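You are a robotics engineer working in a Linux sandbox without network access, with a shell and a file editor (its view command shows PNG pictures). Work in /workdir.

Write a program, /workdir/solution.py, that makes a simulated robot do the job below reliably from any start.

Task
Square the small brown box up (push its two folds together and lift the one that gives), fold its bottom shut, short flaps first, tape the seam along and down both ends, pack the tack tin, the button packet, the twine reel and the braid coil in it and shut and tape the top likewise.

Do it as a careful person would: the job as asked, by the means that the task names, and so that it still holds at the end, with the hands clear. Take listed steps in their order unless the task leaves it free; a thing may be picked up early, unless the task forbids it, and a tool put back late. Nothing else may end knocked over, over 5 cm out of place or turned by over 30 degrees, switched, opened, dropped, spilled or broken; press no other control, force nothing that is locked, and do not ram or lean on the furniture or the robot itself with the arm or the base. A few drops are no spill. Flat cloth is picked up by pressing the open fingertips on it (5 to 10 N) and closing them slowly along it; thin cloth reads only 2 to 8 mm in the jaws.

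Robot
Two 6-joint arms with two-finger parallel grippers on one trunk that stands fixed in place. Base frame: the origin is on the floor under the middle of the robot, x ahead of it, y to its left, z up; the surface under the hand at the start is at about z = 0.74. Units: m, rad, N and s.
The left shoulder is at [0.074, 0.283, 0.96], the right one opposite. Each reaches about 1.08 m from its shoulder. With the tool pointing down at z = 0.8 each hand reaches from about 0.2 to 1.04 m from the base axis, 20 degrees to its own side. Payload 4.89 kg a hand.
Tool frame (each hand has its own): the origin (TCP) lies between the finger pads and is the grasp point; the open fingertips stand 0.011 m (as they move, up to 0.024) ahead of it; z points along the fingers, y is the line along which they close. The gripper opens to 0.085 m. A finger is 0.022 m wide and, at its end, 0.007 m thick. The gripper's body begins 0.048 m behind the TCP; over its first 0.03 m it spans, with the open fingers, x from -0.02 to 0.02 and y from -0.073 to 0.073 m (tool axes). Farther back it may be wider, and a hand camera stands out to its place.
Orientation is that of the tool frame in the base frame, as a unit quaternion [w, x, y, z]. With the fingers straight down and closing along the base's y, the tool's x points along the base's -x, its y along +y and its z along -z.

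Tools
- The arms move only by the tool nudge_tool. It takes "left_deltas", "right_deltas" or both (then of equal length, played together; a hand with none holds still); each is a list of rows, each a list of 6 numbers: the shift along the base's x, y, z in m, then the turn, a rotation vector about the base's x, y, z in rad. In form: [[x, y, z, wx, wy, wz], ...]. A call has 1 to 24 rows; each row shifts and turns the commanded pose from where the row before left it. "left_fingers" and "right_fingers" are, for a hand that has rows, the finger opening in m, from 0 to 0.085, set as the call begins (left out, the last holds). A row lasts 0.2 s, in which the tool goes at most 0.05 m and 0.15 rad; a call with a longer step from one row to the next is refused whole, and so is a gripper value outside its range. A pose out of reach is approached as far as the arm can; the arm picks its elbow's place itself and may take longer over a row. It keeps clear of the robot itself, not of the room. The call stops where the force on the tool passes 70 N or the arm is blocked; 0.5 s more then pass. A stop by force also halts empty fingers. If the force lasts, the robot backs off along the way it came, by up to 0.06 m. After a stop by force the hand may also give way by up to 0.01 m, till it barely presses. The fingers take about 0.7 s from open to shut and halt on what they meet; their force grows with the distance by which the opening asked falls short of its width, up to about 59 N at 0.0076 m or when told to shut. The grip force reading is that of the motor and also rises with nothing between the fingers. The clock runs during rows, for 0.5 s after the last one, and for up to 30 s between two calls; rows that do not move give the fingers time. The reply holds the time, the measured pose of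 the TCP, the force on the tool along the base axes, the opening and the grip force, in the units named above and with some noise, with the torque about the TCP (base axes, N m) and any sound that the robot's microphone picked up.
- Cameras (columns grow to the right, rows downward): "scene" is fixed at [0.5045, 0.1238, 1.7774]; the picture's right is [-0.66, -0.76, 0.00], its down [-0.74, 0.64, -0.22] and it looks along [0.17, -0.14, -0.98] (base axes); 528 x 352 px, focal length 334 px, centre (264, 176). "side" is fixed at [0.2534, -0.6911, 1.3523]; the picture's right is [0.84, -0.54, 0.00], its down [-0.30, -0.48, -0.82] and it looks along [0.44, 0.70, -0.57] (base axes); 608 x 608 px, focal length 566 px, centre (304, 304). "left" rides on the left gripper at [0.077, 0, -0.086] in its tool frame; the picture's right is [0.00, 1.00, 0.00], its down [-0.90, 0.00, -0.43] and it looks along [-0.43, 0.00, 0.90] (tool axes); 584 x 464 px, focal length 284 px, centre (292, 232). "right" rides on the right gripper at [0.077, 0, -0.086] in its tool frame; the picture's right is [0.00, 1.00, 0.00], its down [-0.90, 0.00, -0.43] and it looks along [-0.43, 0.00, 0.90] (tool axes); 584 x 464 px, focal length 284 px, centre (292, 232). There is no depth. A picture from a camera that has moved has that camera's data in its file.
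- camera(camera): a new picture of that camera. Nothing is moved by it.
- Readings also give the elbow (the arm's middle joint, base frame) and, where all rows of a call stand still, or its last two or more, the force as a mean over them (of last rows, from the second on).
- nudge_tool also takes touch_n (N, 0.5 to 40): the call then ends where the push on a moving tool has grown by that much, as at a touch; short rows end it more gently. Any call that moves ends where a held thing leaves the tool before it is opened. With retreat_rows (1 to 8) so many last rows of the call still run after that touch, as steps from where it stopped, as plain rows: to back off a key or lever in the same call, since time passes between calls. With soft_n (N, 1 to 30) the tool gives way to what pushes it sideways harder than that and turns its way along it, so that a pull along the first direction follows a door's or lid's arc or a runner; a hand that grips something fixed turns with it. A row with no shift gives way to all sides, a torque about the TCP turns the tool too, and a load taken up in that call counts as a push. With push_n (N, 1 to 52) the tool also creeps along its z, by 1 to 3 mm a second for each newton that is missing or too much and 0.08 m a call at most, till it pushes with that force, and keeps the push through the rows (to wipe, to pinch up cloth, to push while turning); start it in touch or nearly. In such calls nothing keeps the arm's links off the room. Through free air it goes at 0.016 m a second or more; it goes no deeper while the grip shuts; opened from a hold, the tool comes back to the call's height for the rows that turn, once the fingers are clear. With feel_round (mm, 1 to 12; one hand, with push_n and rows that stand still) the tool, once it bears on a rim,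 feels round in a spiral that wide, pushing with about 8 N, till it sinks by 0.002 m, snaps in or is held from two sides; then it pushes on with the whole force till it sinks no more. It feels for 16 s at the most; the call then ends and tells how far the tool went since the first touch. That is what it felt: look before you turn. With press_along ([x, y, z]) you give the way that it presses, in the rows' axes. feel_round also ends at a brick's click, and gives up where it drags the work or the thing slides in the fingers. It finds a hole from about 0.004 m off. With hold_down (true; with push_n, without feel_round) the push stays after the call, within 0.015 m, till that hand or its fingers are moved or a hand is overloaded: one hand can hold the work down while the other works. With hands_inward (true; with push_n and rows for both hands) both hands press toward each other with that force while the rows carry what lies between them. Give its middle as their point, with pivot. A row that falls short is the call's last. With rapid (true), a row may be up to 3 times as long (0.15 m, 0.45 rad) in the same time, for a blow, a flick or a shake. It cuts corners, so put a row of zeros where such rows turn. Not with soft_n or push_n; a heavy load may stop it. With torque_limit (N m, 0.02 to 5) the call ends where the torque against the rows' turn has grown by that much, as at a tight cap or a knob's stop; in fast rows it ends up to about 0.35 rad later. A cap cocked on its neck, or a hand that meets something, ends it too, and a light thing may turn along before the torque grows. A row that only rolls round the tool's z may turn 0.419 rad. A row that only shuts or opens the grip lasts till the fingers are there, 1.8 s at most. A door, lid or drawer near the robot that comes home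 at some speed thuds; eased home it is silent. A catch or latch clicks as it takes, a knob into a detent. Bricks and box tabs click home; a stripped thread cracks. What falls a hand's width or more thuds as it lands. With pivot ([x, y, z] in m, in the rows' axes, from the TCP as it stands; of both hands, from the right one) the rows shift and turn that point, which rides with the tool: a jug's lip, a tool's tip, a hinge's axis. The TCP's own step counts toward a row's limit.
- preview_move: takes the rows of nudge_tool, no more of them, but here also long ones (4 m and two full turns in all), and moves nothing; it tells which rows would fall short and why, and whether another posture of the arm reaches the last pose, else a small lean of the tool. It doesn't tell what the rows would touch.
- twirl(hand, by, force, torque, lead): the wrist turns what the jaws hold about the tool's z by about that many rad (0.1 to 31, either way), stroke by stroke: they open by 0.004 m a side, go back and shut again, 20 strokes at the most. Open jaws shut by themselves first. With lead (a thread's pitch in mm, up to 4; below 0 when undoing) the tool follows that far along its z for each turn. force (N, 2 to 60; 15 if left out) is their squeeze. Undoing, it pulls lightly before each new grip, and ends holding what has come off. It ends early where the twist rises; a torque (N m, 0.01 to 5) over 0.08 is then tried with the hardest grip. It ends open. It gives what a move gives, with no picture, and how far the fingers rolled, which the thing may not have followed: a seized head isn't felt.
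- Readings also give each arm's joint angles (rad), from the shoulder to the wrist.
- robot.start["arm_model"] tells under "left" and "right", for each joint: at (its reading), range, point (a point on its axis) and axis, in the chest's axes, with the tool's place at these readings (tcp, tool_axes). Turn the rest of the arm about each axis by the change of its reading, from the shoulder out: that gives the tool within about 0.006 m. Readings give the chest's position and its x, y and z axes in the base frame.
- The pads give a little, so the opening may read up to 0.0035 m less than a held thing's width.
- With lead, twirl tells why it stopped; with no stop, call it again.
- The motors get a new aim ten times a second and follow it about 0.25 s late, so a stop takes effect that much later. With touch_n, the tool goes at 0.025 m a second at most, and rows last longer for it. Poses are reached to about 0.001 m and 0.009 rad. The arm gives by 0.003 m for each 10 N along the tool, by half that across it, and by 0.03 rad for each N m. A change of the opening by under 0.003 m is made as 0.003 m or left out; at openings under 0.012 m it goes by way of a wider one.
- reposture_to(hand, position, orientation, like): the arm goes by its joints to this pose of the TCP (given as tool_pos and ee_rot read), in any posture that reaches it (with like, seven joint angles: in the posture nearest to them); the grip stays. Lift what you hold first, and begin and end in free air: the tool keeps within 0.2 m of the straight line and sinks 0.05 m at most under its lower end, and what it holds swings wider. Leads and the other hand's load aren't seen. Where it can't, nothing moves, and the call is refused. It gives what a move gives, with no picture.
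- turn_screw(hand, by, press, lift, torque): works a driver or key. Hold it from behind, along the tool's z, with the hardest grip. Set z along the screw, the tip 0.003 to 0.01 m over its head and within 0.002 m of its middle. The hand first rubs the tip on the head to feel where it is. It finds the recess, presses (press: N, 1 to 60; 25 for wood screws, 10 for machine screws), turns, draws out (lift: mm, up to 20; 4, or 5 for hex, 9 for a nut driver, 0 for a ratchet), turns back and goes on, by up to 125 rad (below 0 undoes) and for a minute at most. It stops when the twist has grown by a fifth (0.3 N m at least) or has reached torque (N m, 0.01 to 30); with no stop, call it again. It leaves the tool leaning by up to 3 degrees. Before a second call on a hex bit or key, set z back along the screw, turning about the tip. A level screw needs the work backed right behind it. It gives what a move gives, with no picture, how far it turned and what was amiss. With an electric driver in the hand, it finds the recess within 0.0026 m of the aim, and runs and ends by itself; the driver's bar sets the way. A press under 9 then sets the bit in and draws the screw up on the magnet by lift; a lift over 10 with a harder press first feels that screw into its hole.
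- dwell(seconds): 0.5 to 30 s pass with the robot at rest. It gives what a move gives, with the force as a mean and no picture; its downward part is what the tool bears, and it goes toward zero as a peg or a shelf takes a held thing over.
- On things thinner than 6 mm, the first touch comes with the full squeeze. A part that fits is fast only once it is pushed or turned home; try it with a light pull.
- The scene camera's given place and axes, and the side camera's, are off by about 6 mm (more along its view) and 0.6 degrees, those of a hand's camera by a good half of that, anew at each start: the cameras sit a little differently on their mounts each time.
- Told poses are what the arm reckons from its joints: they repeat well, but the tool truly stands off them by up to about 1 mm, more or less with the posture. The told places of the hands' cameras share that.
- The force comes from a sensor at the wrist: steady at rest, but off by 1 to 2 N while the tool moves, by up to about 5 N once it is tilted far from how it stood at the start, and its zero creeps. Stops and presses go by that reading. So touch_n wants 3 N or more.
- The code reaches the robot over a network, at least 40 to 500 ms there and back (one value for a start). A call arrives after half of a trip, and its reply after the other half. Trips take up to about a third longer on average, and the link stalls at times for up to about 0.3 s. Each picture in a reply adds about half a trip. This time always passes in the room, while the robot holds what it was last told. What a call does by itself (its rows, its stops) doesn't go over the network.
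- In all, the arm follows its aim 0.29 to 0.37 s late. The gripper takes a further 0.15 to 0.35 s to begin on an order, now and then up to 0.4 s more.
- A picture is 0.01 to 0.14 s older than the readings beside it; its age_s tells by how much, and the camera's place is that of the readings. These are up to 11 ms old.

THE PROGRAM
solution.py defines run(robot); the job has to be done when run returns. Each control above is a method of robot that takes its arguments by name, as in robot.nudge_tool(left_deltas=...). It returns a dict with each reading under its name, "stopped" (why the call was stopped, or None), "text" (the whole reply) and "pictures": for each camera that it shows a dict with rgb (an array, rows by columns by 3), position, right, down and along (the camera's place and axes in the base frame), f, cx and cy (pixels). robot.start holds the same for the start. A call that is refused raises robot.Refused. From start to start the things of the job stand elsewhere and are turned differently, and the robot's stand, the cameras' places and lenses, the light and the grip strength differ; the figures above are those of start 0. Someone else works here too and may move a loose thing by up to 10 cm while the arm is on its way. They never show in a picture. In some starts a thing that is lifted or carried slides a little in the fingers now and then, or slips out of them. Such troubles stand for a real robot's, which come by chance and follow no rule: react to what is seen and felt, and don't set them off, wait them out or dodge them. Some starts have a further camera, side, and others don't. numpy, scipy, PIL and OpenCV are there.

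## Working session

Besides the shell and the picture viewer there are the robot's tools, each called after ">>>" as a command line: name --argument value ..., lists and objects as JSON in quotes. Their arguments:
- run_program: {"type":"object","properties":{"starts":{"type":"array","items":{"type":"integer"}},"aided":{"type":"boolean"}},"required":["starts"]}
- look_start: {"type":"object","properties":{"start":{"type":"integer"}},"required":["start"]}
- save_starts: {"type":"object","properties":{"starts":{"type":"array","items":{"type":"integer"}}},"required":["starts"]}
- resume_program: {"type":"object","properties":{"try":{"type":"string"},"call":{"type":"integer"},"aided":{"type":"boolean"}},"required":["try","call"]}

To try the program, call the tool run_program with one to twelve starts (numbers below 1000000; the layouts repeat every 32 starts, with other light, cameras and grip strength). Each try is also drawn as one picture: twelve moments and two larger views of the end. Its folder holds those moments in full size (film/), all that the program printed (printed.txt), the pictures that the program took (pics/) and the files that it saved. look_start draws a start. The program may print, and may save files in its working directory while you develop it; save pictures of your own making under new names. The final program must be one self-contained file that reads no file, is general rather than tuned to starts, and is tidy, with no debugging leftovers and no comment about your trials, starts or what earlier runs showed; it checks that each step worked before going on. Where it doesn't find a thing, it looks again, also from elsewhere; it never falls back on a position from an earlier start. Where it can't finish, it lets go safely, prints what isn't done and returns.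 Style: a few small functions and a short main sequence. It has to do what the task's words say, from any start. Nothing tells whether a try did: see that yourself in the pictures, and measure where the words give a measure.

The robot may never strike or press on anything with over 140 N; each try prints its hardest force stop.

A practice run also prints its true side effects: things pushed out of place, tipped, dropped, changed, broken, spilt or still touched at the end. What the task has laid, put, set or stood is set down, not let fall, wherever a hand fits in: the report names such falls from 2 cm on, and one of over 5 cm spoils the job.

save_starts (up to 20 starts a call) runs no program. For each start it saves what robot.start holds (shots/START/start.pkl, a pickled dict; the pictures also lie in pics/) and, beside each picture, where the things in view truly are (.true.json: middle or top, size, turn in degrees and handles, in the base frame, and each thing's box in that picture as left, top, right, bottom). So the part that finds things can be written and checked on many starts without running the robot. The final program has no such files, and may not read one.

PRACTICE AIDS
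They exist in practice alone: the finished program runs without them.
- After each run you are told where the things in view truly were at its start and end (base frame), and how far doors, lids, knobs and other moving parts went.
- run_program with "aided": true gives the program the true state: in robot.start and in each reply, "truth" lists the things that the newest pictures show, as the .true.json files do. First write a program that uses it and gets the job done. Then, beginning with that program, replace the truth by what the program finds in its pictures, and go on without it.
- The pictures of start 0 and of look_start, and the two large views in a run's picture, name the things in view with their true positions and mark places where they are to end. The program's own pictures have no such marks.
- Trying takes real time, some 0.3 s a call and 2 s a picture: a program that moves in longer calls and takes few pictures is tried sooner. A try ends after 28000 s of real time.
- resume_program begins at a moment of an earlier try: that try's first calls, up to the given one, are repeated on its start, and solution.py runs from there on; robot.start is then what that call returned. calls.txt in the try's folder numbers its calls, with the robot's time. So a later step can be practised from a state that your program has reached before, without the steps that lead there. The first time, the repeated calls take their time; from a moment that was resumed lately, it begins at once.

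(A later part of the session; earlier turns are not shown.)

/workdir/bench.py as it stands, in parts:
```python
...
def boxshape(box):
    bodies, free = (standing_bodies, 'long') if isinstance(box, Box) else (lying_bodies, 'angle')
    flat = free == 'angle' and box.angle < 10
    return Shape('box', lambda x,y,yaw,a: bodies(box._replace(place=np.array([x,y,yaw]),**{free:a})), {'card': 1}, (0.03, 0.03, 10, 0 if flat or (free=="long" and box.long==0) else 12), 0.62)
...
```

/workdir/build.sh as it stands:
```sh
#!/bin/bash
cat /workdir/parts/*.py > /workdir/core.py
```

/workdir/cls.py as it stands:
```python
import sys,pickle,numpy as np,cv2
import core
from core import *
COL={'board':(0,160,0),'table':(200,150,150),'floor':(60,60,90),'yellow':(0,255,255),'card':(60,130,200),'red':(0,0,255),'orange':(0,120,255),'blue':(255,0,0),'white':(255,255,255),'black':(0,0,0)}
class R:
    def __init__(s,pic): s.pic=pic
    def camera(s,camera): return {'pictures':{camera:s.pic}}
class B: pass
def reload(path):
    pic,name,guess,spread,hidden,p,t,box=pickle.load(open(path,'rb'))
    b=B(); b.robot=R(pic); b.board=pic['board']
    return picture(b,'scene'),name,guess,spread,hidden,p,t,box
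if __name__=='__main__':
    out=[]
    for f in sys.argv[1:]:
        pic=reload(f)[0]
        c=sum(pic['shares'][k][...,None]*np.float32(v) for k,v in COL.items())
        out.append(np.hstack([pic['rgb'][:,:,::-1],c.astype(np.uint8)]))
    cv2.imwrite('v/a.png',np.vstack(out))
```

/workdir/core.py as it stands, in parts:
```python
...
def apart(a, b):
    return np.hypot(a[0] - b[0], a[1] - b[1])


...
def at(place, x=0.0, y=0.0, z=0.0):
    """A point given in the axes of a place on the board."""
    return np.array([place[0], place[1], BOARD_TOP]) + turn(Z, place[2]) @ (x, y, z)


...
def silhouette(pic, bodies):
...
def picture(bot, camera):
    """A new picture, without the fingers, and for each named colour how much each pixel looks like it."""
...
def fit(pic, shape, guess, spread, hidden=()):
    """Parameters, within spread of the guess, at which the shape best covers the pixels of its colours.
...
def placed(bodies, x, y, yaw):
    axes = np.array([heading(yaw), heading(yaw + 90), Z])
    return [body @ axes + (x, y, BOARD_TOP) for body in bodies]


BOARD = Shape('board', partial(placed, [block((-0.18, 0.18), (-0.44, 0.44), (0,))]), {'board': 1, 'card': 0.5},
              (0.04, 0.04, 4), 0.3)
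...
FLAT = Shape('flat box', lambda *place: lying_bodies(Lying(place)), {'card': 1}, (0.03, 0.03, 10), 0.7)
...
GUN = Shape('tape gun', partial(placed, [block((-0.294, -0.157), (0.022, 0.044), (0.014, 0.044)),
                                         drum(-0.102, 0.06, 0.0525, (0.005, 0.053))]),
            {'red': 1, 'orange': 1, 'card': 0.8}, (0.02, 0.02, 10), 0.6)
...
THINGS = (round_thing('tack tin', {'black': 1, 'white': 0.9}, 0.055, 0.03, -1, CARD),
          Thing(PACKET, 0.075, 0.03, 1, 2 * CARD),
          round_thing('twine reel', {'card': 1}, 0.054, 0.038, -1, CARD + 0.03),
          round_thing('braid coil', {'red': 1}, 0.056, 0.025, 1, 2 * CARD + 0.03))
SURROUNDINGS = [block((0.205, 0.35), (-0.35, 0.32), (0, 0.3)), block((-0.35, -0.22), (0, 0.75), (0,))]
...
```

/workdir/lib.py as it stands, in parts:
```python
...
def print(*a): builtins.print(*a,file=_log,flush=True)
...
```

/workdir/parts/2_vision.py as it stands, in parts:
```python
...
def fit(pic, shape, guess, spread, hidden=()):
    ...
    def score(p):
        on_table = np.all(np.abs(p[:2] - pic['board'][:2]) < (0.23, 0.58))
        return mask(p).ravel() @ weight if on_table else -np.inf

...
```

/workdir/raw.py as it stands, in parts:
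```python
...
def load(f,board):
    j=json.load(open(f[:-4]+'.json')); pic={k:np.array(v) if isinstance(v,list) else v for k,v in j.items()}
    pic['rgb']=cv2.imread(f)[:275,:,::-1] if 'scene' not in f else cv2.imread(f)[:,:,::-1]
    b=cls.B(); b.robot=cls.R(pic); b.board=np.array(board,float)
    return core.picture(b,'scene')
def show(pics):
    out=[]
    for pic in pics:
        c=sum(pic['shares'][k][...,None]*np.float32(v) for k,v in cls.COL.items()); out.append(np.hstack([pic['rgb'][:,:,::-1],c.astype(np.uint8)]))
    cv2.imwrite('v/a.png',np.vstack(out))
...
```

>>> run_program --starts '[106,109,110,113,114,115]' --aided true

```text
start 106: the program ran to its end; ended at 1102 s after 380 calls; force stops 0; side effects: none; picture: runs/051_start106/film.png
truly, at the start (base frame, m): tack tin middle [0.82, 0.077, 0.761], turned -79.0 degrees; small brown box inside top [0.783, -0.11, 0.819], turned -90.0 degrees; button packet middle [0.704, 0.039, 0.761], turned 1.0 degrees; twine reel middle [0.968, 0.034, 0.765], turned 82.0 degrees; braid coil middle [0.889, 0.237, 0.758], turned -133.0 degrees; small brown box back bottom flap middle [0.741, -0.25, 0.757], turned to 0.0 degrees (shut 90.0, open 0.0); small brown box right bottom flap middle [0.745, -0.28, 0.75], turned to -0.0 degrees (shut 90.0, open 0.0); small brown box back wall middle [0.825, -0.25, 0.757], turned to 178.0 degrees (shut 90.0, open 0.0); small brown box right wall middle [0.825, -0.28, 0.75], turned to 2.0 degrees (shut 90.0, open 0.0); small brown box front bottom flap middle [0.741, -0.11, 0.748], turned to 0.0 degrees (shut 90.0, open 0.0); packing board middle [0.83, -0.18, 0.743], turned -90.0 degrees; small brown box left bottom flap middle [0.745,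 -0.08, 0.754], turned to 0.0 degrees (shut 90.0, open 0.0); red tape gun middle [0.828, -0.505, 0.775], turned 0.0 degrees; small brown box right top flap middle [0.905, -0.28, 0.75], turned to -0.0 degrees (shut 90.0, open 0.0); small brown box back top flap middle [0.909, -0.25, 0.757], turned to 0.0 degrees (shut 90.0, open 0.0)
truly, at the end (base frame, m): small brown box middle [0.715, -0.295, 0.796], turned 152.0 degrees; tack tin middle [0.738, -0.254, 0.764], turned -156.0 degrees; small brown box inside top [0.749, -0.232, 0.754], turned 152.0 degrees; button packet middle [0.767, -0.2, 0.768], turned 152.0 degrees; twine reel middle [0.736, -0.257, 0.798], turned 50.0 degrees; braid coil middle [0.766, -0.198, 0.796], turned 2.0 degrees; small brown box front top flap middle [0.732, -0.263, 0.844], turned to 90.3 degrees (shut 90.0, open 0.0); small brown box right top flap middle [0.69, -0.199, 0.84], turned to 90.0 degrees (shut 90.0, open 0.0); small brown box right wall middle [0.658, -0.182, 0.796], turned to 88.8 degrees (shut 90.0, open 0.0); small brown box left top flap middle [0.806, -0.263, 0.84], turned to 90.0 degrees (shut 90.0, open 0.0); small brown box back top flap middle [0.764, -0.199, 0.844], turned to 90.3 degrees (shut 90.0, open 0.0)
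truly, parts that move: small brown box back bottom flap turns from 90 (shut) to 0 (open) degrees: 0 at the start, -2 to 90.3 on the way, 90 at the end; small brown box right bottom flap turns from 90 (shut) to 0 (open) degrees: -0 at the start, -0 to 148.9 on the way, 89.7 at the end; small brown box back wall turns from 90 (shut) to 0 (open) degrees: 178 at the start, 45 to 178 on the way, 91.2 at the end; small brown box right wall turns from 90 (shut) to 0 (open) degrees: 2 at the start, 2 to 135 on the way, 88.8 at the end; small brown box front bottom flap turns from 90 (shut) to 0 (open) degrees: 0 at the start, 0 to 90.3 on the way, 90 at the end; small brown box left bottom flap turns from 90 (shut) to 0 (open) degrees: 0 at the start, 0 to 142.8 on the way, 89.7 at the end; small brown box right top flap turns from 90 (shut) to 0 (open) degrees: -0 at the start, -0 to 143.5 on the way, 90 at the end; small brown box back top flap turns from 90 (shut) to 0 (open) degrees: 0 at the start, -89.5 to 90.3 on the way, 90.3 at the end
Trouble: the tack tin is not in the fingers

start 109: the program ran to its end; ended at 926 s after 352 calls; force stops 0; side effects: none; picture: runs/051_start109/film.png
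truly, at the start (base frame, m): small brown box middle [0.725, -0.21, 0.748], turned -90.0 degrees; tack tin middle [0.75, -0.017, 0.761], turned -76.0 degrees; small brown box inside top [0.683, -0.21, 0.819], turned -90.0 degrees; button packet middle [0.659, -0.033, 0.761], turned -106.0 degrees; twine reel middle [0.854, -0.036, 0.765], turned 28.0 degrees; braid coil middle [0.785, 0.118, 0.758], turned -141.0 degrees; small brown box back bottom flap middle [0.641, -0.35, 0.757], turned to 0.0 degrees (shut 90.0, open 0.0); small brown box right bottom flap middle [0.645, -0.38, 0.75], turned to -0.0 degrees (shut 90.0, open 0.0); small brown box front bottom flap middle [0.641, -0.21, 0.748], turned to 0.0 degrees (shut 90.0, open 0.0); small brown box left bottom flap middle [0.645, -0.18, 0.754], turned to 0.0 degrees (shut 90.0, open 0.0); small brown box back wall middle [0.725, -0.35, 0.757], turned to 178.0 degrees (shut 90.0, open 0.0); small brown box right wall middle [0.725, -0.38, 0.75], turned to 2.0 degrees (shut 90.0, open 0.0); packing board middle [0.73, -0.28, 0.743], turned -90.0 degrees; small brown box left wall middle [0.725, -0.18, 0.754], turned to 2.0 degrees (shut 90.0, open 0.0); small brown box back top flap middle [0.809, -0.35, 0.757], turned to 0.0 degrees (shut 90.0, open 0.0); small brown box right top flap middle [0.805, -0.38, 0.75], turned to -0.0 degrees (shut 90.0, open 0.0)
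truly, at the end (base frame, m): small brown box middle [0.642, -0.295, 0.796], turned 150.0 degrees; tack tin middle [0.67, -0.252, 0.764], turned 175.0 degrees; small brown box inside top [0.678, -0.233, 0.754], turned 150.0 degrees; button packet middle [0.696, -0.204, 0.768], turned -30.0 degrees; twine reel middle [0.666, -0.257, 0.798], turned -1.0 degrees; braid coil middle [0.694, -0.208, 0.796], turned -6.0 degrees; small brown box front top flap middle [0.66, -0.264, 0.844], turned to 90.3 degrees (shut 90.0, open 0.0); small brown box right top flap middle [0.62, -0.2, 0.84], turned to 90.0 degrees (shut 90.0, open 0.0); small brown box left top flap middle [0.735, -0.265, 0.84], turned to 90.0 degrees (shut 90.0, open 0.0); small brown box back top flap middle [0.695, -0.201, 0.844], turned to 90.3 degrees (shut 90.0, open 0.0); yellow air stapler magazine slide middle [0.614, 0.618, 0.762], slid to 0.0 (shut 0.0, open 0.11); small brown box right wall middle [0.589, -0.182, 0.796], turned to 89.7 degrees (shut 90.0, open 0.0); small brown box front bottom flap middle [0.66, -0.264, 0.748], turned to 90.0 degrees (shut 90.0, open 0.0); small brown box left wall middle [0.766, -0.283, 0.796], turned to 89.7 degrees (shut 90.0, open 0.0); yellow air stapler trigger middle [0.664, 0.664, 0.762], turned to -0.0 degrees (shut 0.0, open 14.0); red tape gun middle [0.729, -0.606, 0.775], turned 0.0 degrees
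truly, parts that move: small brown box back bottom flap turns from 90 (shut) to 0 (open) degrees: 0 at the start, -1.8 to 90.4 on the way, 90 at the end; small brown box right bottom flap turns from 90 (shut) to 0 (open) degrees: -0 at the start, -0 to 145.3 on the way, 89.7 at the end; small brown box front bottom flap turns from 90 (shut) to 0 (open) degrees: 0 at the start, 0 to 90.3 on the way, 90 at the end; small brown box left bottom flap turns from 90 (shut) to 0 (open) degrees: 0 at the start, 0 to 144 on the way, 89.7 at the end; small brown box back wall turns from 90 (shut) to 0 (open) degrees: 178 at the start, 45 to 178 on the way, 90.3 at the end; small brown box right wall turns from 90 (shut) to 0 (open) degrees: 2 at the start, 2 to 135 on the way, 89.7 at the end; small brown box left wall turns from 90 (shut) to 0 (open) degrees: 2 at the start, 2 to 135 on the way, 89.7 at the end; small brown box back top flap turns from 90 (shut) to 0 (open) degrees: 0 at the start, -91 to 90.3 on the way, 90.3 at the end

start 110: the program ran to its end; ended at 990 s after 385 calls; force stops 0; side effects: none; picture: runs/051_start110/film.png
truly, at the start (base frame, m): small brown box middle [0.871, -0.222, 0.748], turned -91.0 degrees; tack tin middle [0.776, -0.071, 0.761], turned -132.0 degrees; small brown box inside top [0.829, -0.222, 0.819], turned -91.0 degrees; button packet middle [0.805, 0.106, 0.761], turned -141.0 degrees; twine reel middle [1.035, 0.002, 0.765], turned -108.0 degrees; braid coil middle [0.933, 0.119, 0.758], turned 25.0 degrees; small brown box back bottom flap middle [0.786, -0.361, 0.757], turned to 0.0 degrees (shut 90.0, open 0.0); small brown box front bottom flap middle [0.787, -0.221, 0.748], turned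 to 0.0 degrees (shut 90.0, open 0.0); small brown box left bottom flap middle [0.792, -0.191, 0.754], turned to 0.0 degrees (shut 90.0, open 0.0); small brown box back wall middle [0.869, -0.362, 0.757], turned to 178.0 degrees (shut 90.0, open 0.0); packing board middle [0.875, -0.292, 0.743], turned -91.0 degrees; small brown box left wall middle [0.872, -0.192, 0.754], turned to 2.0 degrees (shut 90.0, open 0.0); small brown box back top flap middle [0.953, -0.363, 0.757], turned to 0.0 degrees (shut 90.0, open 0.0)
truly, at the end (base frame, m): small brown box middle [0.762, -0.306, 0.796], turned 149.0 degrees; tack tin middle [0.785, -0.27, 0.764], turned -163.0 degrees; small brown box inside top [0.799, -0.244, 0.754], turned 149.0 degrees; button packet middle [0.818, -0.213, 0.768], turned -31.0 degrees; twine reel middle [0.785, -0.271, 0.798], turned -151.0 degrees; braid coil middle [0.817, -0.213, 0.796], turned 159.0 degrees; small brown box front top flap middle [0.781, -0.275, 0.844], turned to 90.3 degrees (shut 90.0, open 0.0); small brown box right top flap middle [0.742, -0.209, 0.84], turned to 90.0 degrees (shut 90.0, open 0.0); small brown box right wall middle [0.711, -0.191, 0.796], turned to 88.9 degrees (shut 90.0, open 0.0)
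truly, parts that move: small brown box back bottom flap turns from 90 (shut) to 0 (open) degrees: 0 at the start, -2.1 to 90.4 on the way, 90 at the end; small brown box front bottom flap turns from 90 (shut) to 0 (open) degrees: 0 at the start, 0 to 90.4 on the way, 90 at the end; small brown box left bottom flap turns from 90 (shut) to 0 (open) degrees: 0 at the start, 0 to 143.8 on the way, 89.7 at the end; small brown box back wall turns from 90 (shut) to 0 (open) degrees: 178 at the start, 45 to 178 on the way, 91.1 at the end; small brown box left wall turns from 90 (shut) to 0 (open) degrees: 2 at the start, 2 to 135 on the way, 88.9 at the end; small brown box back top flap turns from 90 (shut) to 0 (open) degrees: 0 at the start, -87.3 to 90.3 on the way, 90.3 at the end; small brown box front top flap turns from 90 (shut) to 0 (open) degrees: 0 at the start, -92.3 to 90.3 on the way, 90.3 at the end; small brown box left top flap turns from 90 (shut) to 0 (open) degrees: 0 at the start, -5 to 144.9 on the way, 90 at the end

start 113: the program ran to its end; ended at 1070 s after 412 calls; force stops 0; side effects: none; picture: runs/051_start113/film.png
truly, at the start (base frame, m): small brown box middle [0.825, -0.11, 0.748], turned -90.0 degrees; tack tin middle [0.724, 0.074, 0.761], turned -82.0 degrees; small brown box inside top [0.783, -0.11, 0.819], turned -90.0 degrees; button packet middle [0.805, 0.095, 0.761], turned 80.0 degrees; twine reel middle [0.936, 0.084, 0.765], turned 162.0 degrees; braid coil middle [0.89, 0.18, 0.758], turned -90.0 degrees; small brown box back bottom flap middle [0.741, -0.25, 0.757], turned to 0.0 degrees (shut 90.0, open 0.0); small brown box right bottom flap middle [0.745, -0.28, 0.75], turned to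 -0.0 degrees (shut 90.0, open 0.0); small brown box front bottom flap middle [0.741, -0.11, 0.748], turned to 0.0 degrees (shut 90.0, open 0.0); small brown box left bottom flap middle [0.745, -0.08, 0.754], turned to 0.0 degrees (shut 90.0, open 0.0); small brown box back wall middle [0.825, -0.25, 0.757], turned to 178.0 degrees (shut 90.0, open 0.0); small brown box right wall middle [0.825, -0.28, 0.75], turned to 2.0 degrees (shut 90.0, open 0.0); packing board middle [0.83, -0.18, 0.743], turned -90.0 degrees; small brown box left wall middle [0.825, -0.08, 0.754], turned to 2.0 degrees (shut 90.0, open 0.0); small brown box back top flap middle [0.909, -0.25, 0.757], turned to 0.0 degrees (shut 90.0, open 0.0); small brown box right top flap middle [0.905, -0.28, 0.75], turned to -0.0 degrees (shut 90.0, open 0.0)
truly, at the end (base frame, m): small brown box middle [0.713, -0.282, 0.796], turned 149.0 degrees; tack tin middle [0.736, -0.24, 0.764], turned -33.0 degrees; small brown box inside top [0.75, -0.22, 0.754], turned 149.0 degrees; button packet middle [0.767, -0.19, 0.768], turned 149.0 degrees; twine reel middle [0.734, -0.246, 0.798], turned 123.0 degrees; braid coil middle [0.767, -0.192, 0.796], turned 53.0 degrees; small brown box front top flap middle [0.731, -0.251, 0.844], turned to 90.3 degrees (shut 90.0, open 0.0); small brown box right top flap middle [0.692, -0.185, 0.84], turned to 90.0 degrees (shut 90.0, open 0.0); small brown box left top flap middle [0.805, -0.254, 0.84], turned to 90.0 degrees (shut 90.0, open 0.0); small brown box right wall middle [0.661, -0.167, 0.796], turned to 88.6 degrees (shut 90.0, open 0.0); small brown box back top flap middle [0.766, -0.188, 0.844], turned to 90.3 degrees (shut 90.0, open 0.0)
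truly, parts that move: small brown box back bottom flap turns from 90 (shut) to 0 (open) degrees: 0 at the start, -2 to 90.4 on the way, 90 at the end; small brown box right bottom flap turns from 90 (shut) to 0 (open) degrees: -0 at the start, -0 to 146.4 on the way, 89.7 at the end; small brown box front bottom flap turns from 90 (shut) to 0 (open) degrees: 0 at the start, 0 to 90.4 on the way, 90 at the end; small brown box left bottom flap turns from 90 (shut) to 0 (open) degrees: 0 at the start, 0 to 146.4 on the way, 89.7 at the end; small brown box back wall turns from 90 (shut) to 0 (open) degrees: 178 at the start, 45 to 178 on the way, 91.4 at the end; small brown box right wall turns from 90 (shut) to 0 (open) degrees: 2 at the start, 2 to 135 on the way, 88.6 at the end; small brown box left wall turns from 90 (shut) to 0 (open) degrees: 2 at the start, 2 to 135 on the way, 88.6 at the end; small brown box back top flap turns from 90 (shut) to 0 (open) degrees: 0 at the start, -89.4 to 90.3 on the way, 90.3 at the end
Trouble: it slipped out of the fingers
Trouble: it slipped out of the fingers

start 114: the program ran to its end; ended at 1022 s after 388 calls; force stops 0; side effects: none; picture: runs/051_start114/film.png
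truly, at the start (base frame, m): small brown box middle [0.773, -0.219, 0.748], turned -91.0 degrees; tack tin middle [0.668, -0.07, 0.761], turned 90.0 degrees; small brown box inside top [0.731, -0.218, 0.819], turned -91.0 degrees; button packet middle [0.652, 0.081, 0.761], turned 69.0 degrees; twine reel middle [0.877, -0.037, 0.765], turned -114.0 degrees; braid coil middle [0.886, 0.138, 0.758], turned -128.0 degrees; small brown box back bottom flap middle [0.688, -0.357, 0.757], turned to 0.0 degrees (shut 90.0, open 0.0); small brown box right bottom flap middle [0.691, -0.388, 0.75], turned to -0.0 degrees (shut 90.0, open 0.0); small brown box front bottom flap middle [0.69, -0.218, 0.748], turned to 0.0 degrees (shut 90.0, open 0.0); small brown box back wall middle [0.772, -0.358, 0.757], turned to 178.0 degrees (shut 90.0, open 0.0); small brown box left bottom flap middle [0.694, -0.187, 0.754], turned to 0.0 degrees (shut 90.0, open 0.0); small brown box right wall middle [0.771, -0.389, 0.75], turned to 2.0 degrees (shut 90.0, open 0.0); packing board middle [0.778, -0.289, 0.743], turned -91.0 degrees; small brown box left wall middle [0.774, -0.188, 0.754], turned to 2.0 degrees (shut 90.0, open 0.0); small brown box back top flap middle [0.856, -0.359, 0.757], turned to 0.0 degrees (shut 90.0, open 0.0); small brown box right top flap middle [0.851, -0.389, 0.75], turned to -0.0 degrees (shut 90.0, open 0.0)
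truly, at the end (base frame, m): small brown box middle [0.657, -0.32, 0.796], turned 149.0 degrees; tack tin middle [0.677, -0.282, 0.764], turned 58.0 degrees; small brown box inside top [0.694, -0.259, 0.754], turned 149.0 degrees; button packet middle [0.712, -0.232, 0.768], turned 149.0 degrees; twine reel middle [0.678, -0.283, 0.798], turned -146.0 degrees; braid coil middle [0.713, -0.231, 0.796], turned 0.0 degrees; small brown box front top flap middle [0.676, -0.289, 0.844], turned to 90.3 degrees (shut 90.0, open 0.0); small brown box right top flap middle [0.636, -0.223, 0.84], turned to 90.0 degrees (shut 90.0, open 0.0); small brown box left top flap middle [0.749, -0.292, 0.84], turned to 90.0 degrees (shut 90.0, open 0.0); small brown box back top flap middle [0.71, -0.226, 0.844], turned to 90.3 degrees (shut 90.0, open 0.0); small brown box right wall middle [0.605, -0.205, 0.796], turned to 88.5 degrees (shut 90.0, open 0.0); yellow air stapler magazine slide middle [0.665, 0.618, 0.762], slid to 0.0 (shut 0.0, open 0.11); small brown box front bottom flap middle [0.676, -0.289, 0.748], turned to 90.0 degrees (shut 90.0, open 0.0); yellow air stapler hose coupler middle [0.556, 0.682, 0.762], turned -82.0 degrees; small brown box left wall middle [0.78, -0.31, 0.796], turned to 88.5 degrees (shut 90.0, open 0.0); small brown box right bottom flap middle [0.636, -0.223, 0.751], turned to 89.7 degrees (shut 90.0, open 0.0)
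truly, parts that move: small brown box back bottom flap turns from 90 (shut) to 0 (open) degrees: 0 at the start, -1.8 to 90.3 on the way, 90 at the end; small brown box right bottom flap turns from 90 (shut) to 0 (open) degrees: -0 at the start, -0 to 145.8 on the way, 89.7 at the end; small brown box front bottom flap turns from 90 (shut) to 0 (open) degrees: 0 at the start, 0 to 90.3 on the way, 90 at the end; small brown box back wall turns from 90 (shut) to 0 (open) degrees: 178 at the start, 45 to 178 on the way, 91.5 at the end; small brown box left bottom flap turns from 90 (shut) to 0 (open) degrees: 0 at the start, 0 to 146.1 on the way, 89.7 at the end; small brown box right wall turns from 90 (shut) to 0 (open) degrees: 2 at the start, 2 to 135 on the way, 88.5 at the end; small brown box left wall turns from 90 (shut) to 0 (open) degrees: 2 at the start, 2 to 135 on the way, 88.5 at the end; small brown box back top flap turns from 90 (shut) to 0 (open) degrees: 0 at the start, -88.1 to 90.3 on the way, 90.3 at the end
Trouble: the twine reel is not in the fingers

start 115: the program ran to its end; ended at 982 s after 345 calls; force stops 0; side effects: none; picture: runs/051_start115/film.png
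truly, at the start (base frame, m): small brown box middle [0.721, -0.115, 0.748], turned -90.0 degrees; tack tin middle [0.59, 0.126, 0.761], turned 178.0 degrees; small brown box inside top [0.679, -0.114, 0.819], turned -90.0 degrees; button packet middle [0.691, 0.141, 0.761], turned -7.0 degrees; twine reel middle [0.812, 0.044, 0.765], turned 2.0 degrees; braid coil middle [0.808, 0.183, 0.758], turned -135.0 degrees; small brown box back bottom flap middle [0.636, -0.254, 0.757], turned to 0.0 degrees (shut 90.0, open 0.0); small brown box right bottom flap middle [0.639, -0.284, 0.75], turned to -0.0 degrees (shut 90.0, open 0.0); small brown box back wall middle [0.72, -0.255, 0.757], turned to 178.0 degrees (shut 90.0, open 0.0); loose thread middle [0.817, 0.524, 0.741]; small brown box right wall middle [0.719, -0.285, 0.75], turned to 2.0 degrees (shut 90.0, open 0.0); small brown box front bottom flap middle [0.637, -0.114, 0.748], turned to 0.0 degrees (shut 90.0, open 0.0); packing board middle [0.725, -0.185, 0.743], turned -90.0 degrees; small brown box left bottom flap middle [0.641, -0.084, 0.754], turned to 0.0 degrees (shut 90.0, open 0.0); small brown box left wall middle [0.721, -0.085, 0.754], turned to 2.0 degrees (shut 90.0, open 0.0); small brown box back top flap middle [0.803, -0.255, 0.757], turned to 0.0 degrees (shut 90.0, open 0.0)
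truly, at the end (base frame, m): small brown box middle [0.633, -0.283, 0.796], turned 150.0 degrees; tack tin middle [0.655, -0.242, 0.764], turned 87.0 degrees; small brown box inside top [0.67, -0.221, 0.754], turned 150.0 degrees; button packet middle [0.691, -0.188, 0.768], turned 149.0 degrees; twine reel middle [0.656, -0.246, 0.798], turned -28.0 degrees; braid coil middle [0.689, -0.188, 0.796], turned 1.0 degrees; small brown box front top flap middle [0.651, -0.252, 0.844], turned to 90.3 degrees (shut 90.0, open 0.0); small brown box right top flap middle [0.612, -0.187, 0.84], turned to 90.0 degrees (shut 90.0, open 0.0); small brown box left top flap middle [0.726, -0.254, 0.84], turned to 90.0 degrees (shut 90.0, open 0.0); small brown box back top flap middle [0.687, -0.189, 0.844], turned to 90.3 degrees (shut 90.0, open 0.0); red tape gun middle [0.73, -0.506, 0.775], turned 0.0 degrees; small brown box right wall middle [0.581, -0.169, 0.796], turned to 89.6 degrees (shut 90.0, open 0.0); small brown box left wall middle [0.757, -0.272, 0.796], turned to 89.6 degrees (shut 90.0, open 0.0); small brown box front bottom flap middle [0.651, -0.252, 0.748], turned to 90.0 degrees (shut 90.0, open 0.0); small brown box right bottom flap middle [0.612, -0.187, 0.751], turned to 89.7 degrees (shut 90.0, open 0.0)
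truly, parts that move: small brown box back bottom flap turns from 90 (shut) to 0 (open) degrees: 0 at the start, -1.8 to 90.3 on the way, 90 at the end; small brown box right bottom flap turns from 90 (shut) to 0 (open) degrees: -0 at the start, -0 to 144 on the way, 89.7 at the end; small brown box back wall turns from 90 (shut) to 0 (open) degrees: 178 at the start, 45 to 178 on the way, 90.4 at the end; small brown box right wall turns from 90 (shut) to 0 (open) degrees: 2 at the start, 2 to 135 on the way, 89.6 at the end; small brown box front bottom flap turns from 90 (shut) to 0 (open) degrees: 0 at the start, 0 to 90.3 on the way, 90 at the end; small brown box left bottom flap turns from 90 (shut) to 0 (open) degrees: 0 at the start, 0 to 148.8 on the way, 89.7 at the end; small brown box left wall turns from 90 (shut) to 0 (open) degrees: 2 at the start, 2 to 135 on the way, 89.6 at the end; small brown box back top flap turns from 90 (shut) to 0 (open) degrees: 0 at the start, -90.4 to 90.3 on the way, 90.3 at the end
```

```bash
cd /workdir; python3 ev.py 051; grep -B3 -A2 -h "^!!" runs/051_start{106,113,114}/log.txt | cut -c1-230; python3 - <<'E'
import cv2,numpy as np,glob
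ims=[]
for d in sorted(glob.glob('runs/051*')):
    im=cv2.imread(d+'/film.png')[600:,20:620]; ims.append(im[60:330,200:590])
cv2.imwrite('v/a.png',np.vstack([np.hstack(ims[:3]),np.hstack(ims[3:])]))
E
```

```text
051_start106 calls 380 last step 13  tin[-1 25 18]/0 packet[ -1 -37  22]/0 reel[ 0 28 52]/0 coil[  1 -38  50]/0 gun [3 1 0] 0 box [0.749, -0.232] 152.0
     [s8 L226] the tack tin is not in the fingers
051_start109 calls 352 last step 13  tin[-3 20 18]/0 packet[ -1 -34  22]/0 reel[-2 27 52]/0 coil[ -1 -30  50]/0 gun [ 1 -1  0] 0 box [0.678, -0.233] 150.0
051_start110 calls 385 last step 13  tin[-1 29 18]/0 packet[  0 -36  22]/0 reel[-2 30 52]/0 coil[  1 -36  50]/0 gun [-3  0  0] 1 box [0.799, -0.244] 149.0
051_start113 calls 412 last step 13  tin[ 2 24 18]/0 packet[  1 -34  22]/0 reel[ 0 31 52]/0 coil[  0 -33  50]/0 gun [ 2 -1  0] -1 box [0.75, -0.22] 149.0
     [s4 L150] it slipped out of the fingers
     [s11 L345] it slipped out of the fingers
051_start114 calls 388 last step 13  tin[ 3 28 18]/0 packet[ -2 -32  22]/0 reel[ 1 29 52]/0 coil[ -2 -34  50]/0 gun [2 3 0] -2 box [0.694, -0.259] 149.0
     [s10 L284] the twine reel is not in the fingers
051_start115 calls 345 last step 13  tin[ 2 26 18]/0 packet[ -2 -39  22]/0 reel[ 0 29 52]/0 coil[  0 -38  50]/0 gun [9 3 0] 0 box [0.67, -0.221] 150.0
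185 t546 take:952 |l [.824 .073 .821] F[0 0 1] tin[.8 .035 .761]/-78/0
186 t549 take:953 |l [.823 .073 .781] F[0 0 1] tin[.792 .016 .761]/-77/0
187 t552 take:955 |l [.823 .073 .781] F[0 0 1] w50.8 g0
!! Trouble: the tack tin is not in the fingers
188 t554 back_off:1016 |r [.518 -.436 1.14] F[0 1 0]
189 t556 back_off:1012 |l [.824 .073 .767] F[0 0 2] TOUCH
--
126 t351 lay_gun:773 |r [.779 -.339 1.135] F[1 1 -5] gun[.759 -.314 1.103]/116/56
127 t356 lay_gun:773 |r [.786 -.466 1.109] F[1 1 -4] gun[.81 -.428 1.102]/37/14
128 t362 lay_gun:773 |r [.789 -.52 .891] F[1 1 1] HEARD thud STOP stopped in row 24 (right hand): the held thing left the tool; the commanded pose is now the measured one gun[.832 -.507 .775]/0/0
!! Trouble: it slipped out of the fingers
129 t364 back_off:1016 |r [.789 -.519 .921] F[1 1 -1]
130 t366 back_off:1016 |l [.52 .441 1.14] F[0 1 -1]
--
283 t721 take:953 |l [.89 .178 .776] F[0 1 0]
284 t724 take:955 |l [.89 .178 .776] F[-1 1 0] w56.0 g23
285 t725 take:958 |l [.89 .178 .835] F[0 0 -1] STOP stopped in row 5 (left hand): the held thing left the tool; the commanded pose is now the measured one coil[.89 .18 .758]/-83/0
!! Trouble: it slipped out of the fingers
286 t727 back_off:1016 |r [.519 -.44 1.139] F[0 0 -1]
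287 t729 back_off:1016 |l [.89 .178 .865] F[1 1 0]
--
232 t608 take:952 |r [.634 -.055 .829] F[0 0 1] reel[.651 -.105 .765]/-117/0
233 t610 take:953 |r [.634 -.055 .789] F[0 0 0] reel[.655 -.12 .765]/-115/0
234 t613 take:955 |r [.634 -.055 .789] F[-1 0 0] w48.9 g0
!! Trouble: the twine reel is not in the fingers
235 t615 back_off:1012 |r [.634 -.055 .767] F[-1 0 3]
236 t617 back_off:1013 |r [.634 -.055 .766] F[-1 0 0] w74.1 g0
```

View /workdir/v/a.png

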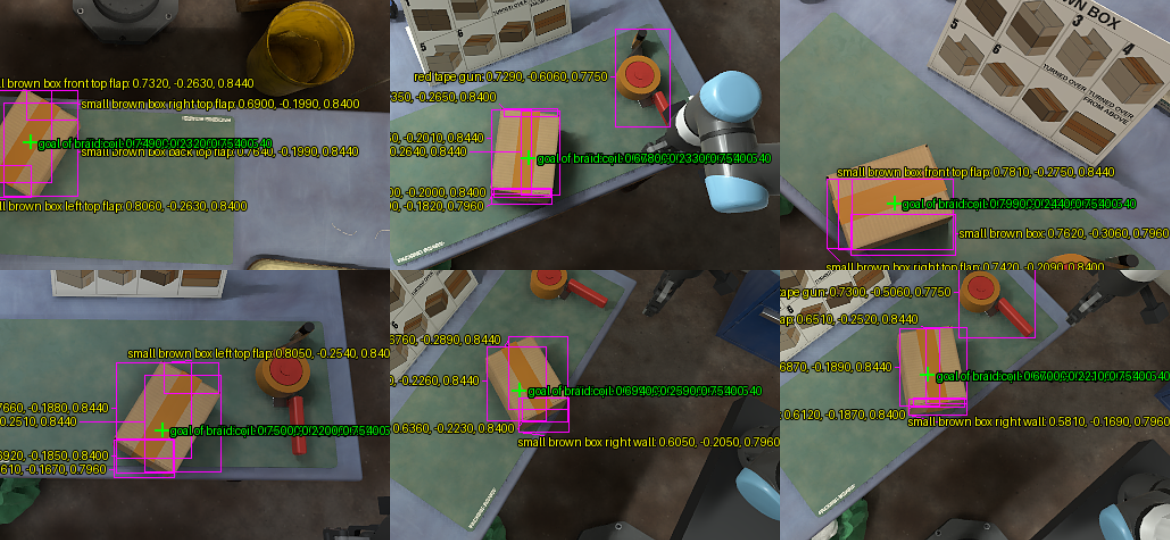

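>>> save_starts --starts '[200,201,202,203,204,205,206,207,208,209,210,211,212,213,214,215,216,217,218,219]'

```text
shots/200: start.pkl, pics/000_scene.true.json, pics/000_right.true.json, pics/000_left.true.json, pics/000_side.true.json
shots/201: start.pkl, pics/000_scene.true.json, pics/000_right.true.json, pics/000_left.true.json, pics/000_side.true.json
shots/202: start.pkl, pics/000_scene.true.json, pics/000_right.true.json, pics/000_left.true.json, pics/000_side.true.json
shots/203: start.pkl, pics/000_scene.true.json, pics/000_right.true.json, pics/000_left.true.json, pics/000_side.true.json
shots/204: start.pkl, pics/000_scene.true.json, pics/000_right.true.json, pics/000_left.true.json, pics/000_side.true.json
shots/205: start.pkl, pics/000_scene.true.json, pics/000_right.true.json, pics/000_left.true.json, pics/000_side.true.json
shots/206: start.pkl, pics/000_scene.true.json, pics/000_right.true.json, pics/000_left.true.json, pics/000_side.true.json
shots/207: start.pkl, pics/000_scene.true.json, pics/000_right.true.json, pics/000_left.true.json, pics/000_side.true.json
shots/208: start.pkl, pics/000_scene.true.json, pics/000_right.true.json, pics/000_left.true.json, pics/000_side.true.json
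shots/209: start.pkl, pics/000_scene.true.json, pics/000_right.true.json, pics/000_left.true.json, pics/000_side.true.json
shots/210: start.pkl, pics/000_scene.true.json, pics/000_right.true.json, pics/000_left.true.json, pics/000_side.true.json
shots/211: start.pkl, pics/000_scene.true.json, pics/000_right.true.json, pics/000_left.true.json, pics/000_side.true.json
shots/212: start.pkl, pics/000_scene.true.json, pics/000_right.true.json, pics/000_left.true.json, pics/000_side.true.json
shots/213: start.pkl, pics/000_scene.true.json, pics/000_right.true.json, pics/000_left.true.json, pics/000_side.true.json
shots/214: start.pkl, pics/000_scene.true.json, pics/000_right.true.json, pics/000_left.true.json, pics/000_side.true.json
shots/215: start.pkl, pics/000_scene.true.json, pics/000_right.true.json, pics/000_left.true.json, pics/000_side.true.json
shots/216: start.pkl, pics/000_scene.true.json, pics/000_right.true.json, pics/000_left.true.json, pics/000_side.true.json
shots/217: start.pkl, pics/000_scene.true.json, pics/000_right.true.json, pics/000_left.true.json, pics/000_side.true.json
shots/218: start.pkl, pics/000_scene.true.json, pics/000_right.true.json, pics/000_left.true.json, pics/000_side.true.json
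shots/219: start.pkl, pics/000_scene.true.json, pics/000_right.true.json, pics/000_left.true.json, pics/000_side.true.json
```

>>> save_starts --starts '[220,221,222,223,224,225,226,227,228,229,230,231,232,233,234,235,236,237,238,239]'

```text
shots/220: start.pkl, pics/000_scene.true.json, pics/000_right.true.json, pics/000_left.true.json, pics/000_side.true.json
shots/221: start.pkl, pics/000_scene.true.json, pics/000_right.true.json, pics/000_left.true.json, pics/000_side.true.json
shots/222: start.pkl, pics/000_scene.true.json, pics/000_right.true.json, pics/000_left.true.json, pics/000_side.true.json
shots/223: start.pkl, pics/000_scene.true.json, pics/000_right.true.json, pics/000_left.true.json, pics/000_side.true.json
shots/224: start.pkl, pics/000_scene.true.json, pics/000_right.true.json, pics/000_left.true.json, pics/000_side.true.json
shots/225: start.pkl, pics/000_scene.true.json, pics/000_right.true.json, pics/000_left.true.json, pics/000_side.true.json
shots/226: start.pkl, pics/000_scene.true.json, pics/000_right.true.json, pics/000_left.true.json, pics/000_side.true.json
shots/227: start.pkl, pics/000_scene.true.json, pics/000_right.true.json, pics/000_left.true.json, pics/000_side.true.json
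shots/228: start.pkl, pics/000_scene.true.json, pics/000_right.true.json, pics/000_left.true.json, pics/000_side.true.json
shots/229: start.pkl, pics/000_scene.true.json, pics/000_right.true.json, pics/000_left.true.json, pics/000_side.true.json
shots/230: start.pkl, pics/000_scene.true.json, pics/000_right.true.json, pics/000_left.true.json, pics/000_side.true.json
shots/231: start.pkl, pics/000_scene.true.json, pics/000_right.true.json, pics/000_left.true.json, pics/000_side.true.json
shots/232: start.pkl, pics/000_scene.true.json, pics/000_right.true.json, pics/000_left.true.json, pics/000_side.true.json
shots/233: start.pkl, pics/000_scene.true.json, pics/000_right.true.json, pics/000_left.true.json, pics/000_side.true.json
shots/234: start.pkl, pics/000_scene.true.json, pics/000_right.true.json, pics/000_left.true.json, pics/000_side.true.json
shots/235: start.pkl, pics/000_scene.true.json, pics/000_right.true.json, pics/000_left.true.json, pics/000_side.true.json
shots/236: start.pkl, pics/000_scene.true.json, pics/000_right.true.json, pics/000_left.true.json, pics/000_side.true.json
shots/237: start.pkl, pics/000_scene.true.json, pics/000_right.true.json, pics/000_left.true.json, pics/000_side.true.json
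shots/238: start.pkl, pics/000_scene.true.json, pics/000_right.true.json, pics/000_left.true.json, pics/000_side.true.json
shots/239: start.pkl, pics/000_scene.true.json, pics/000_right.true.json, pics/000_left.true.json, pics/000_side.true.json
```

```bash
cd /workdir; cat > bench4.py <<'E'
"""all shapes on saved start pictures, with the contrast that fit itself reckons"""
import sys,glob,json,pickle,cls,numpy as np
from core import *
np.set_printoptions(precision=3,suppress=True,linewidth=200)
class Rec:
    __array_ufunc__=None
    def __lt__(s,v): s.v=float(v); return True
def qfit(pic,sh,*a):
    r=Rec(); p=fit(pic,sh._replace(least=r),*a); return p,r.v
SH={t.shape.name:t.shape for t in THINGS}; R={}
def note(i,cam,name,q,e,least,tol):
    R.setdefault(name,[]).append((q,e))
    if q<least+0.08 or e>tol: print(i,cam,name,'q=%.2f e=%.0f'%(q,e),flush=True)
if __name__=='__main__':
  for i in eval(sys.argv[1]):
    st=pickle.load(open('shots/%d/start.pkl'%i,'rb')); T={}
    for f in glob.glob('shots/%d/pics/*.true.json'%i):
        d=json.load(open(f)); T.update({x['name']:x for x in (d if isinstance(d,list) else d.get('things',d))})
    b=cls.B(); b.robot=cls.R(st['pictures']['scene']); b.board=np.array([.8,-.2,0]); b.board,q=qfit(picture(b,'scene'),BOARD,b.board,(.16,.28,0))
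    tb=T.get('packing board'); note(i,'scene','board',q,1000*apart(b.board,tb['centre']) if tb else 0,BOARD.least,30)
    if tb: b.board=np.array([*tb['centre'][:2],tb['yaw']+90])
    t=T.get('small brown box inside'); flat=t and np.array([t['top'][0]+0.042,t['top'][1],t['yaw']+90])
    for cam in('left','right'):
        b.robot=cls.R(dict(st['pictures'][cam],rgb=st['pictures'][cam]['rgb'][:275])); pic=picture(b,'scene')
        if t and silhouette(pic,FLAT.model(*flat)).sum()>5000:
            p,q=qfit(pic,FLAT,flat,(0.03,0.03,0)); note(i,cam,'flat',q,0,FLAT.least,30)
        g=T.get('red tape gun')
        if g:
            gp=np.array([*at(b.board,0.14,-0.375)[:2],b.board[2]]); m=silhouette(pic,GUN.model(*gp)[1:])
            if m.sum()>1500: p,q=qfit(pic,GUN,gp,(0.02,0.02,0)); note(i,cam,'gun',q,1000*apart(p,gp),GUN.least,20)
        for name,sh in SH.items():
            if name not in T: continue
            x=T[name]; m=silhouette(pic,sh.model(*x['centre'][:2],x['yaw']))
            if m.sum()<300 or m[[0,-1]].sum()+m[:,[0,-1]].sum()>0: continue
            hidden=placed(SURROUNDINGS,*b.board)+[SH[n].model(*T[n]['centre'][:2],T[n]['yaw'])[0] for n in ['button packet'] if n!=name and n in T]+(FLAT.model(*flat) if t else [])
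            a,q=qfit(pic,sh,b.board+(0,.3,0),(.26,.26,2*sh.step[2]),hidden); note(i,cam,name,q,1000*apart(a,x['centre']),sh.least,14)
  for k,v in R.items(): v=np.array(v); print(k,len(v),'q min %.2f med %.2f  err med %.1f max %.1f'%(v[:,0].min(),np.median(v[:,0]),np.median(v[:,1]),v[:,1].max()))
E
timeout 570 python3 bench4.py "range(200,240)" 2>&1 | tail -40
```

```text
board 40 q min 0.55 med 0.69  err med 9.4 max 18.7
flat 49 q min 0.88 med 0.94  err med 0.0 max 0.0
tack tin 26 q min 0.75 med 0.84  err med 3.1 max 12.3
button packet 20 q min 0.69 med 0.90  err med 3.9 max 8.1
gun 5 q min 0.80 med 0.85  err med 7.3 max 10.4
braid coil 1 q min 0.96 med 0.96  err med 5.7 max 5.7
```

```bash
cd /workdir; cat > bench5.py <<'E'
"""saved pictures under other exposure"""
import sys,glob,pickle,cls,bench,numpy as np
from core import *
from bench4 import qfit
SH={s.name:s for s in [GUN,FLAT,BOARD]+[t.shape for t in THINGS]}; R={}
for f in sorted(sum([glob.glob('runs/%s/fit*.pkl'%a) for a in sys.argv[2:]],[])):
    pic,name,guess,spread,hidden,p,t,box=pickle.load(open(f,'rb'))
    if name=='board': continue
    sh=SH.get(name) or bench.boxshape(box)
    m=silhouette(pic,BOARD.model(*pic['board']))>0; g0=np.median(pic['rgb'][...,1][m]) if m.sum()>500 else 0
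    for gain in eval(sys.argv[1]):
        b=cls.B(); b.robot=cls.R(dict(pic,rgb=np.clip(pic['rgb']*gain,0,255).astype(np.uint8))); b.board=pic['board']
        a,q=qfit(picture(b,'scene'),sh,p,np.zeros(len(p)),hidden); e=1000*apart(a,p); least=0.35 if spread[0]==0.02 else sh.least
        R.setdefault((name,gain),[]).append((q-least,e))
        if q<least+0.03 or e>5: print(f[9:],name,gain,'board G %d q=%.2f e=%.0f'%(g0*gain,q,e),flush=True)
for k,v in R.items(): v=np.array(v); print(k,len(v),'margin min %.2f med %.2f  shift max %.1f'%(v[:,0].min(),np.median(v[:,0]),v[:,1].max()))
E
python3 - <<'E'
import glob,pickle,numpy as np,cv2
from core import *
# the range of exposure met so far
G=[]
for f in glob.glob('runs/0[45][189]*/fit*.pkl')[::3]:
    pic=pickle.load(open(f,'rb'))[0]; m=silhouette(pic,BOARD.model(*pic['board']))>0
    if m.sum()>500: G.append(np.median(pic['rgb'][...,1][m]))
print(np.percentile(G,[0,1,5,25,50,75,95,99,100]))
E
timeout 560 python3 bench5.py "(0.55,1.5)" 051_start106 051_start110 2>&1 | tail -40
```

```text
[ 61.    70.76  76.4   90.   100.   112.   132.   167.6  175.  ]
start110/fit23.pkl twine reel 1.5 board G 199 q=0.43 e=2
start110/fit35.pkl twine reel 1.5 board G 195 q=0.47 e=1
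('flat box', 0.55) 8 margin min 0.22 med 0.23  shift max 0.5
('flat box', 1.5) 8 margin min 0.21 med 0.23  shift max 0.7
('box', 0.55) 38 margin min 0.15 med 0.27  shift max 2.3
('box', 1.5) 38 margin min 0.12 med 0.27  shift max 3.8
('tape gun', 0.55) 8 margin min 0.19 med 0.28  shift max 4.0
('tape gun', 1.5) 8 margin min 0.20 med 0.24  shift max 2.0
('button packet', 0.55) 10 margin min 0.16 med 0.37  shift max 0.6
('button packet', 1.5) 10 margin min 0.09 med 0.37  shift max 0.7
('tack tin', 0.55) 10 margin min 0.24 med 0.38  shift max 0.7
('tack tin', 1.5) 10 margin min 0.24 med 0.38  shift max 1.1
('twine reel', 0.55) 12 margin min 0.15 med 0.44  shift max 0.7
('twine reel', 1.5) 12 margin min -0.12 med 0.20  shift max 2.3
('braid coil', 0.55) 12 margin min 0.40 med 0.50  shift max 0.3
('braid coil', 1.5) 12 margin min 0.40 med 0.50  shift max 0.0
```

```bash
cd /workdir; sed -i "s/round_thing('twine reel', {'card': 1},/round_thing('twine reel', {'card': 1, 'white': 0.7},/" parts/5_pack.py; sed -i "s/< (0.23, 0.58))/< (0.26, 0.58))/" parts/2_vision.py; ./build.sh; cat > /tmp/b6.py <<'E'
import sys,glob,pickle; sys.path.insert(0,'/workdir')
import cls,numpy as np
from core import *
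from bench4 import qfit
SH={t.shape.name:t.shape for t in THINGS}; R={}
for f in sorted(glob.glob('runs/051*/fit*.pkl')+glob.glob('runs/049*/fit*.pkl')):
    pic,name,guess,spread,hidden,p,t,box=pickle.load(open(f,'rb'))
    if name not in SH or spread[0]<0.2: continue
    for gain in (1,1.5):
        b=cls.B(); b.robot=cls.R(dict(pic,rgb=np.clip(pic['rgb']*gain,0,255).astype(np.uint8))); b.board=pic['board']
        a,q=qfit(picture(b,'scene'),SH[name],guess,spread,hidden); e=1000*apart(a,p)
        R.setdefault((name,gain),[]).append((q,e))
        if q<0.6 or e>5: print(f[5:],name,gain,'q=%.2f e=%.0f'%(q,e),flush=True)
for k,v in R.items(): v=np.array(v); print(k,len(v),'q min %.2f med %.2f  shift max %.1f'%(v[:,0].min(),np.median(v[:,0]),v[:,1].max()))
E
timeout 560 python3 /tmp/b6.py
```

```text
051_start109/fit19.pkl button packet 1.5 q=0.26 e=240
051_start109/fit21.pkl tack tin 1.5 q=0.16 e=286
051_start109/fit22.pkl twine reel 1.5 q=0.17 e=374
051_start110/fit19.pkl button packet 1.5 q=0.18 e=110
051_start110/fit23.pkl twine reel 1.5 q=0.59 e=2
('button packet', 1) 12 q min 0.73 med 0.88  shift max 0.0
('button packet', 1.5) 12 q min 0.18 med 0.88  shift max 240.0
('tack tin', 1) 11 q min 0.77 med 0.82  shift max 0.0
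('tack tin', 1.5) 11 q min 0.16 med 0.82  shift max 285.9
('twine reel', 1) 11 q min 0.77 med 0.89  shift max 2.8
('twine reel', 1.5) 11 q min 0.17 med 0.84  shift max 373.8
('braid coil', 1) 12 q min 0.92 med 0.95  shift max 0.0
('braid coil', 1.5) 12 q min 0.93 med 0.96  shift max 1.0
```

```bash
cd /workdir; python3 - <<'E'
import pickle,cls,raw,numpy as np
from core import *
P=[]
for f,gain in (('051_start109/fit19',1),('051_start109/fit19',1.5),('051_start110/fit19',1.5)):
    pic=pickle.load(open('runs/%s.pkl'%f,'rb'))[0]
    b=cls.B(); b.robot=cls.R(dict(pic,rgb=np.clip(pic['rgb']*gain,0,255).astype(np.uint8))); b.board=pic['board']; P.append(picture(b,'scene'))
    m=silhouette(pic,BOARD.model(*pic['board']))>0; print(np.median(P[-1]['rgb'][m],axis=0))
raw.show(P)
E
```

```text
[134. 159. 139.]
[201. 238. 208.]
[175. 198. 172.]
```

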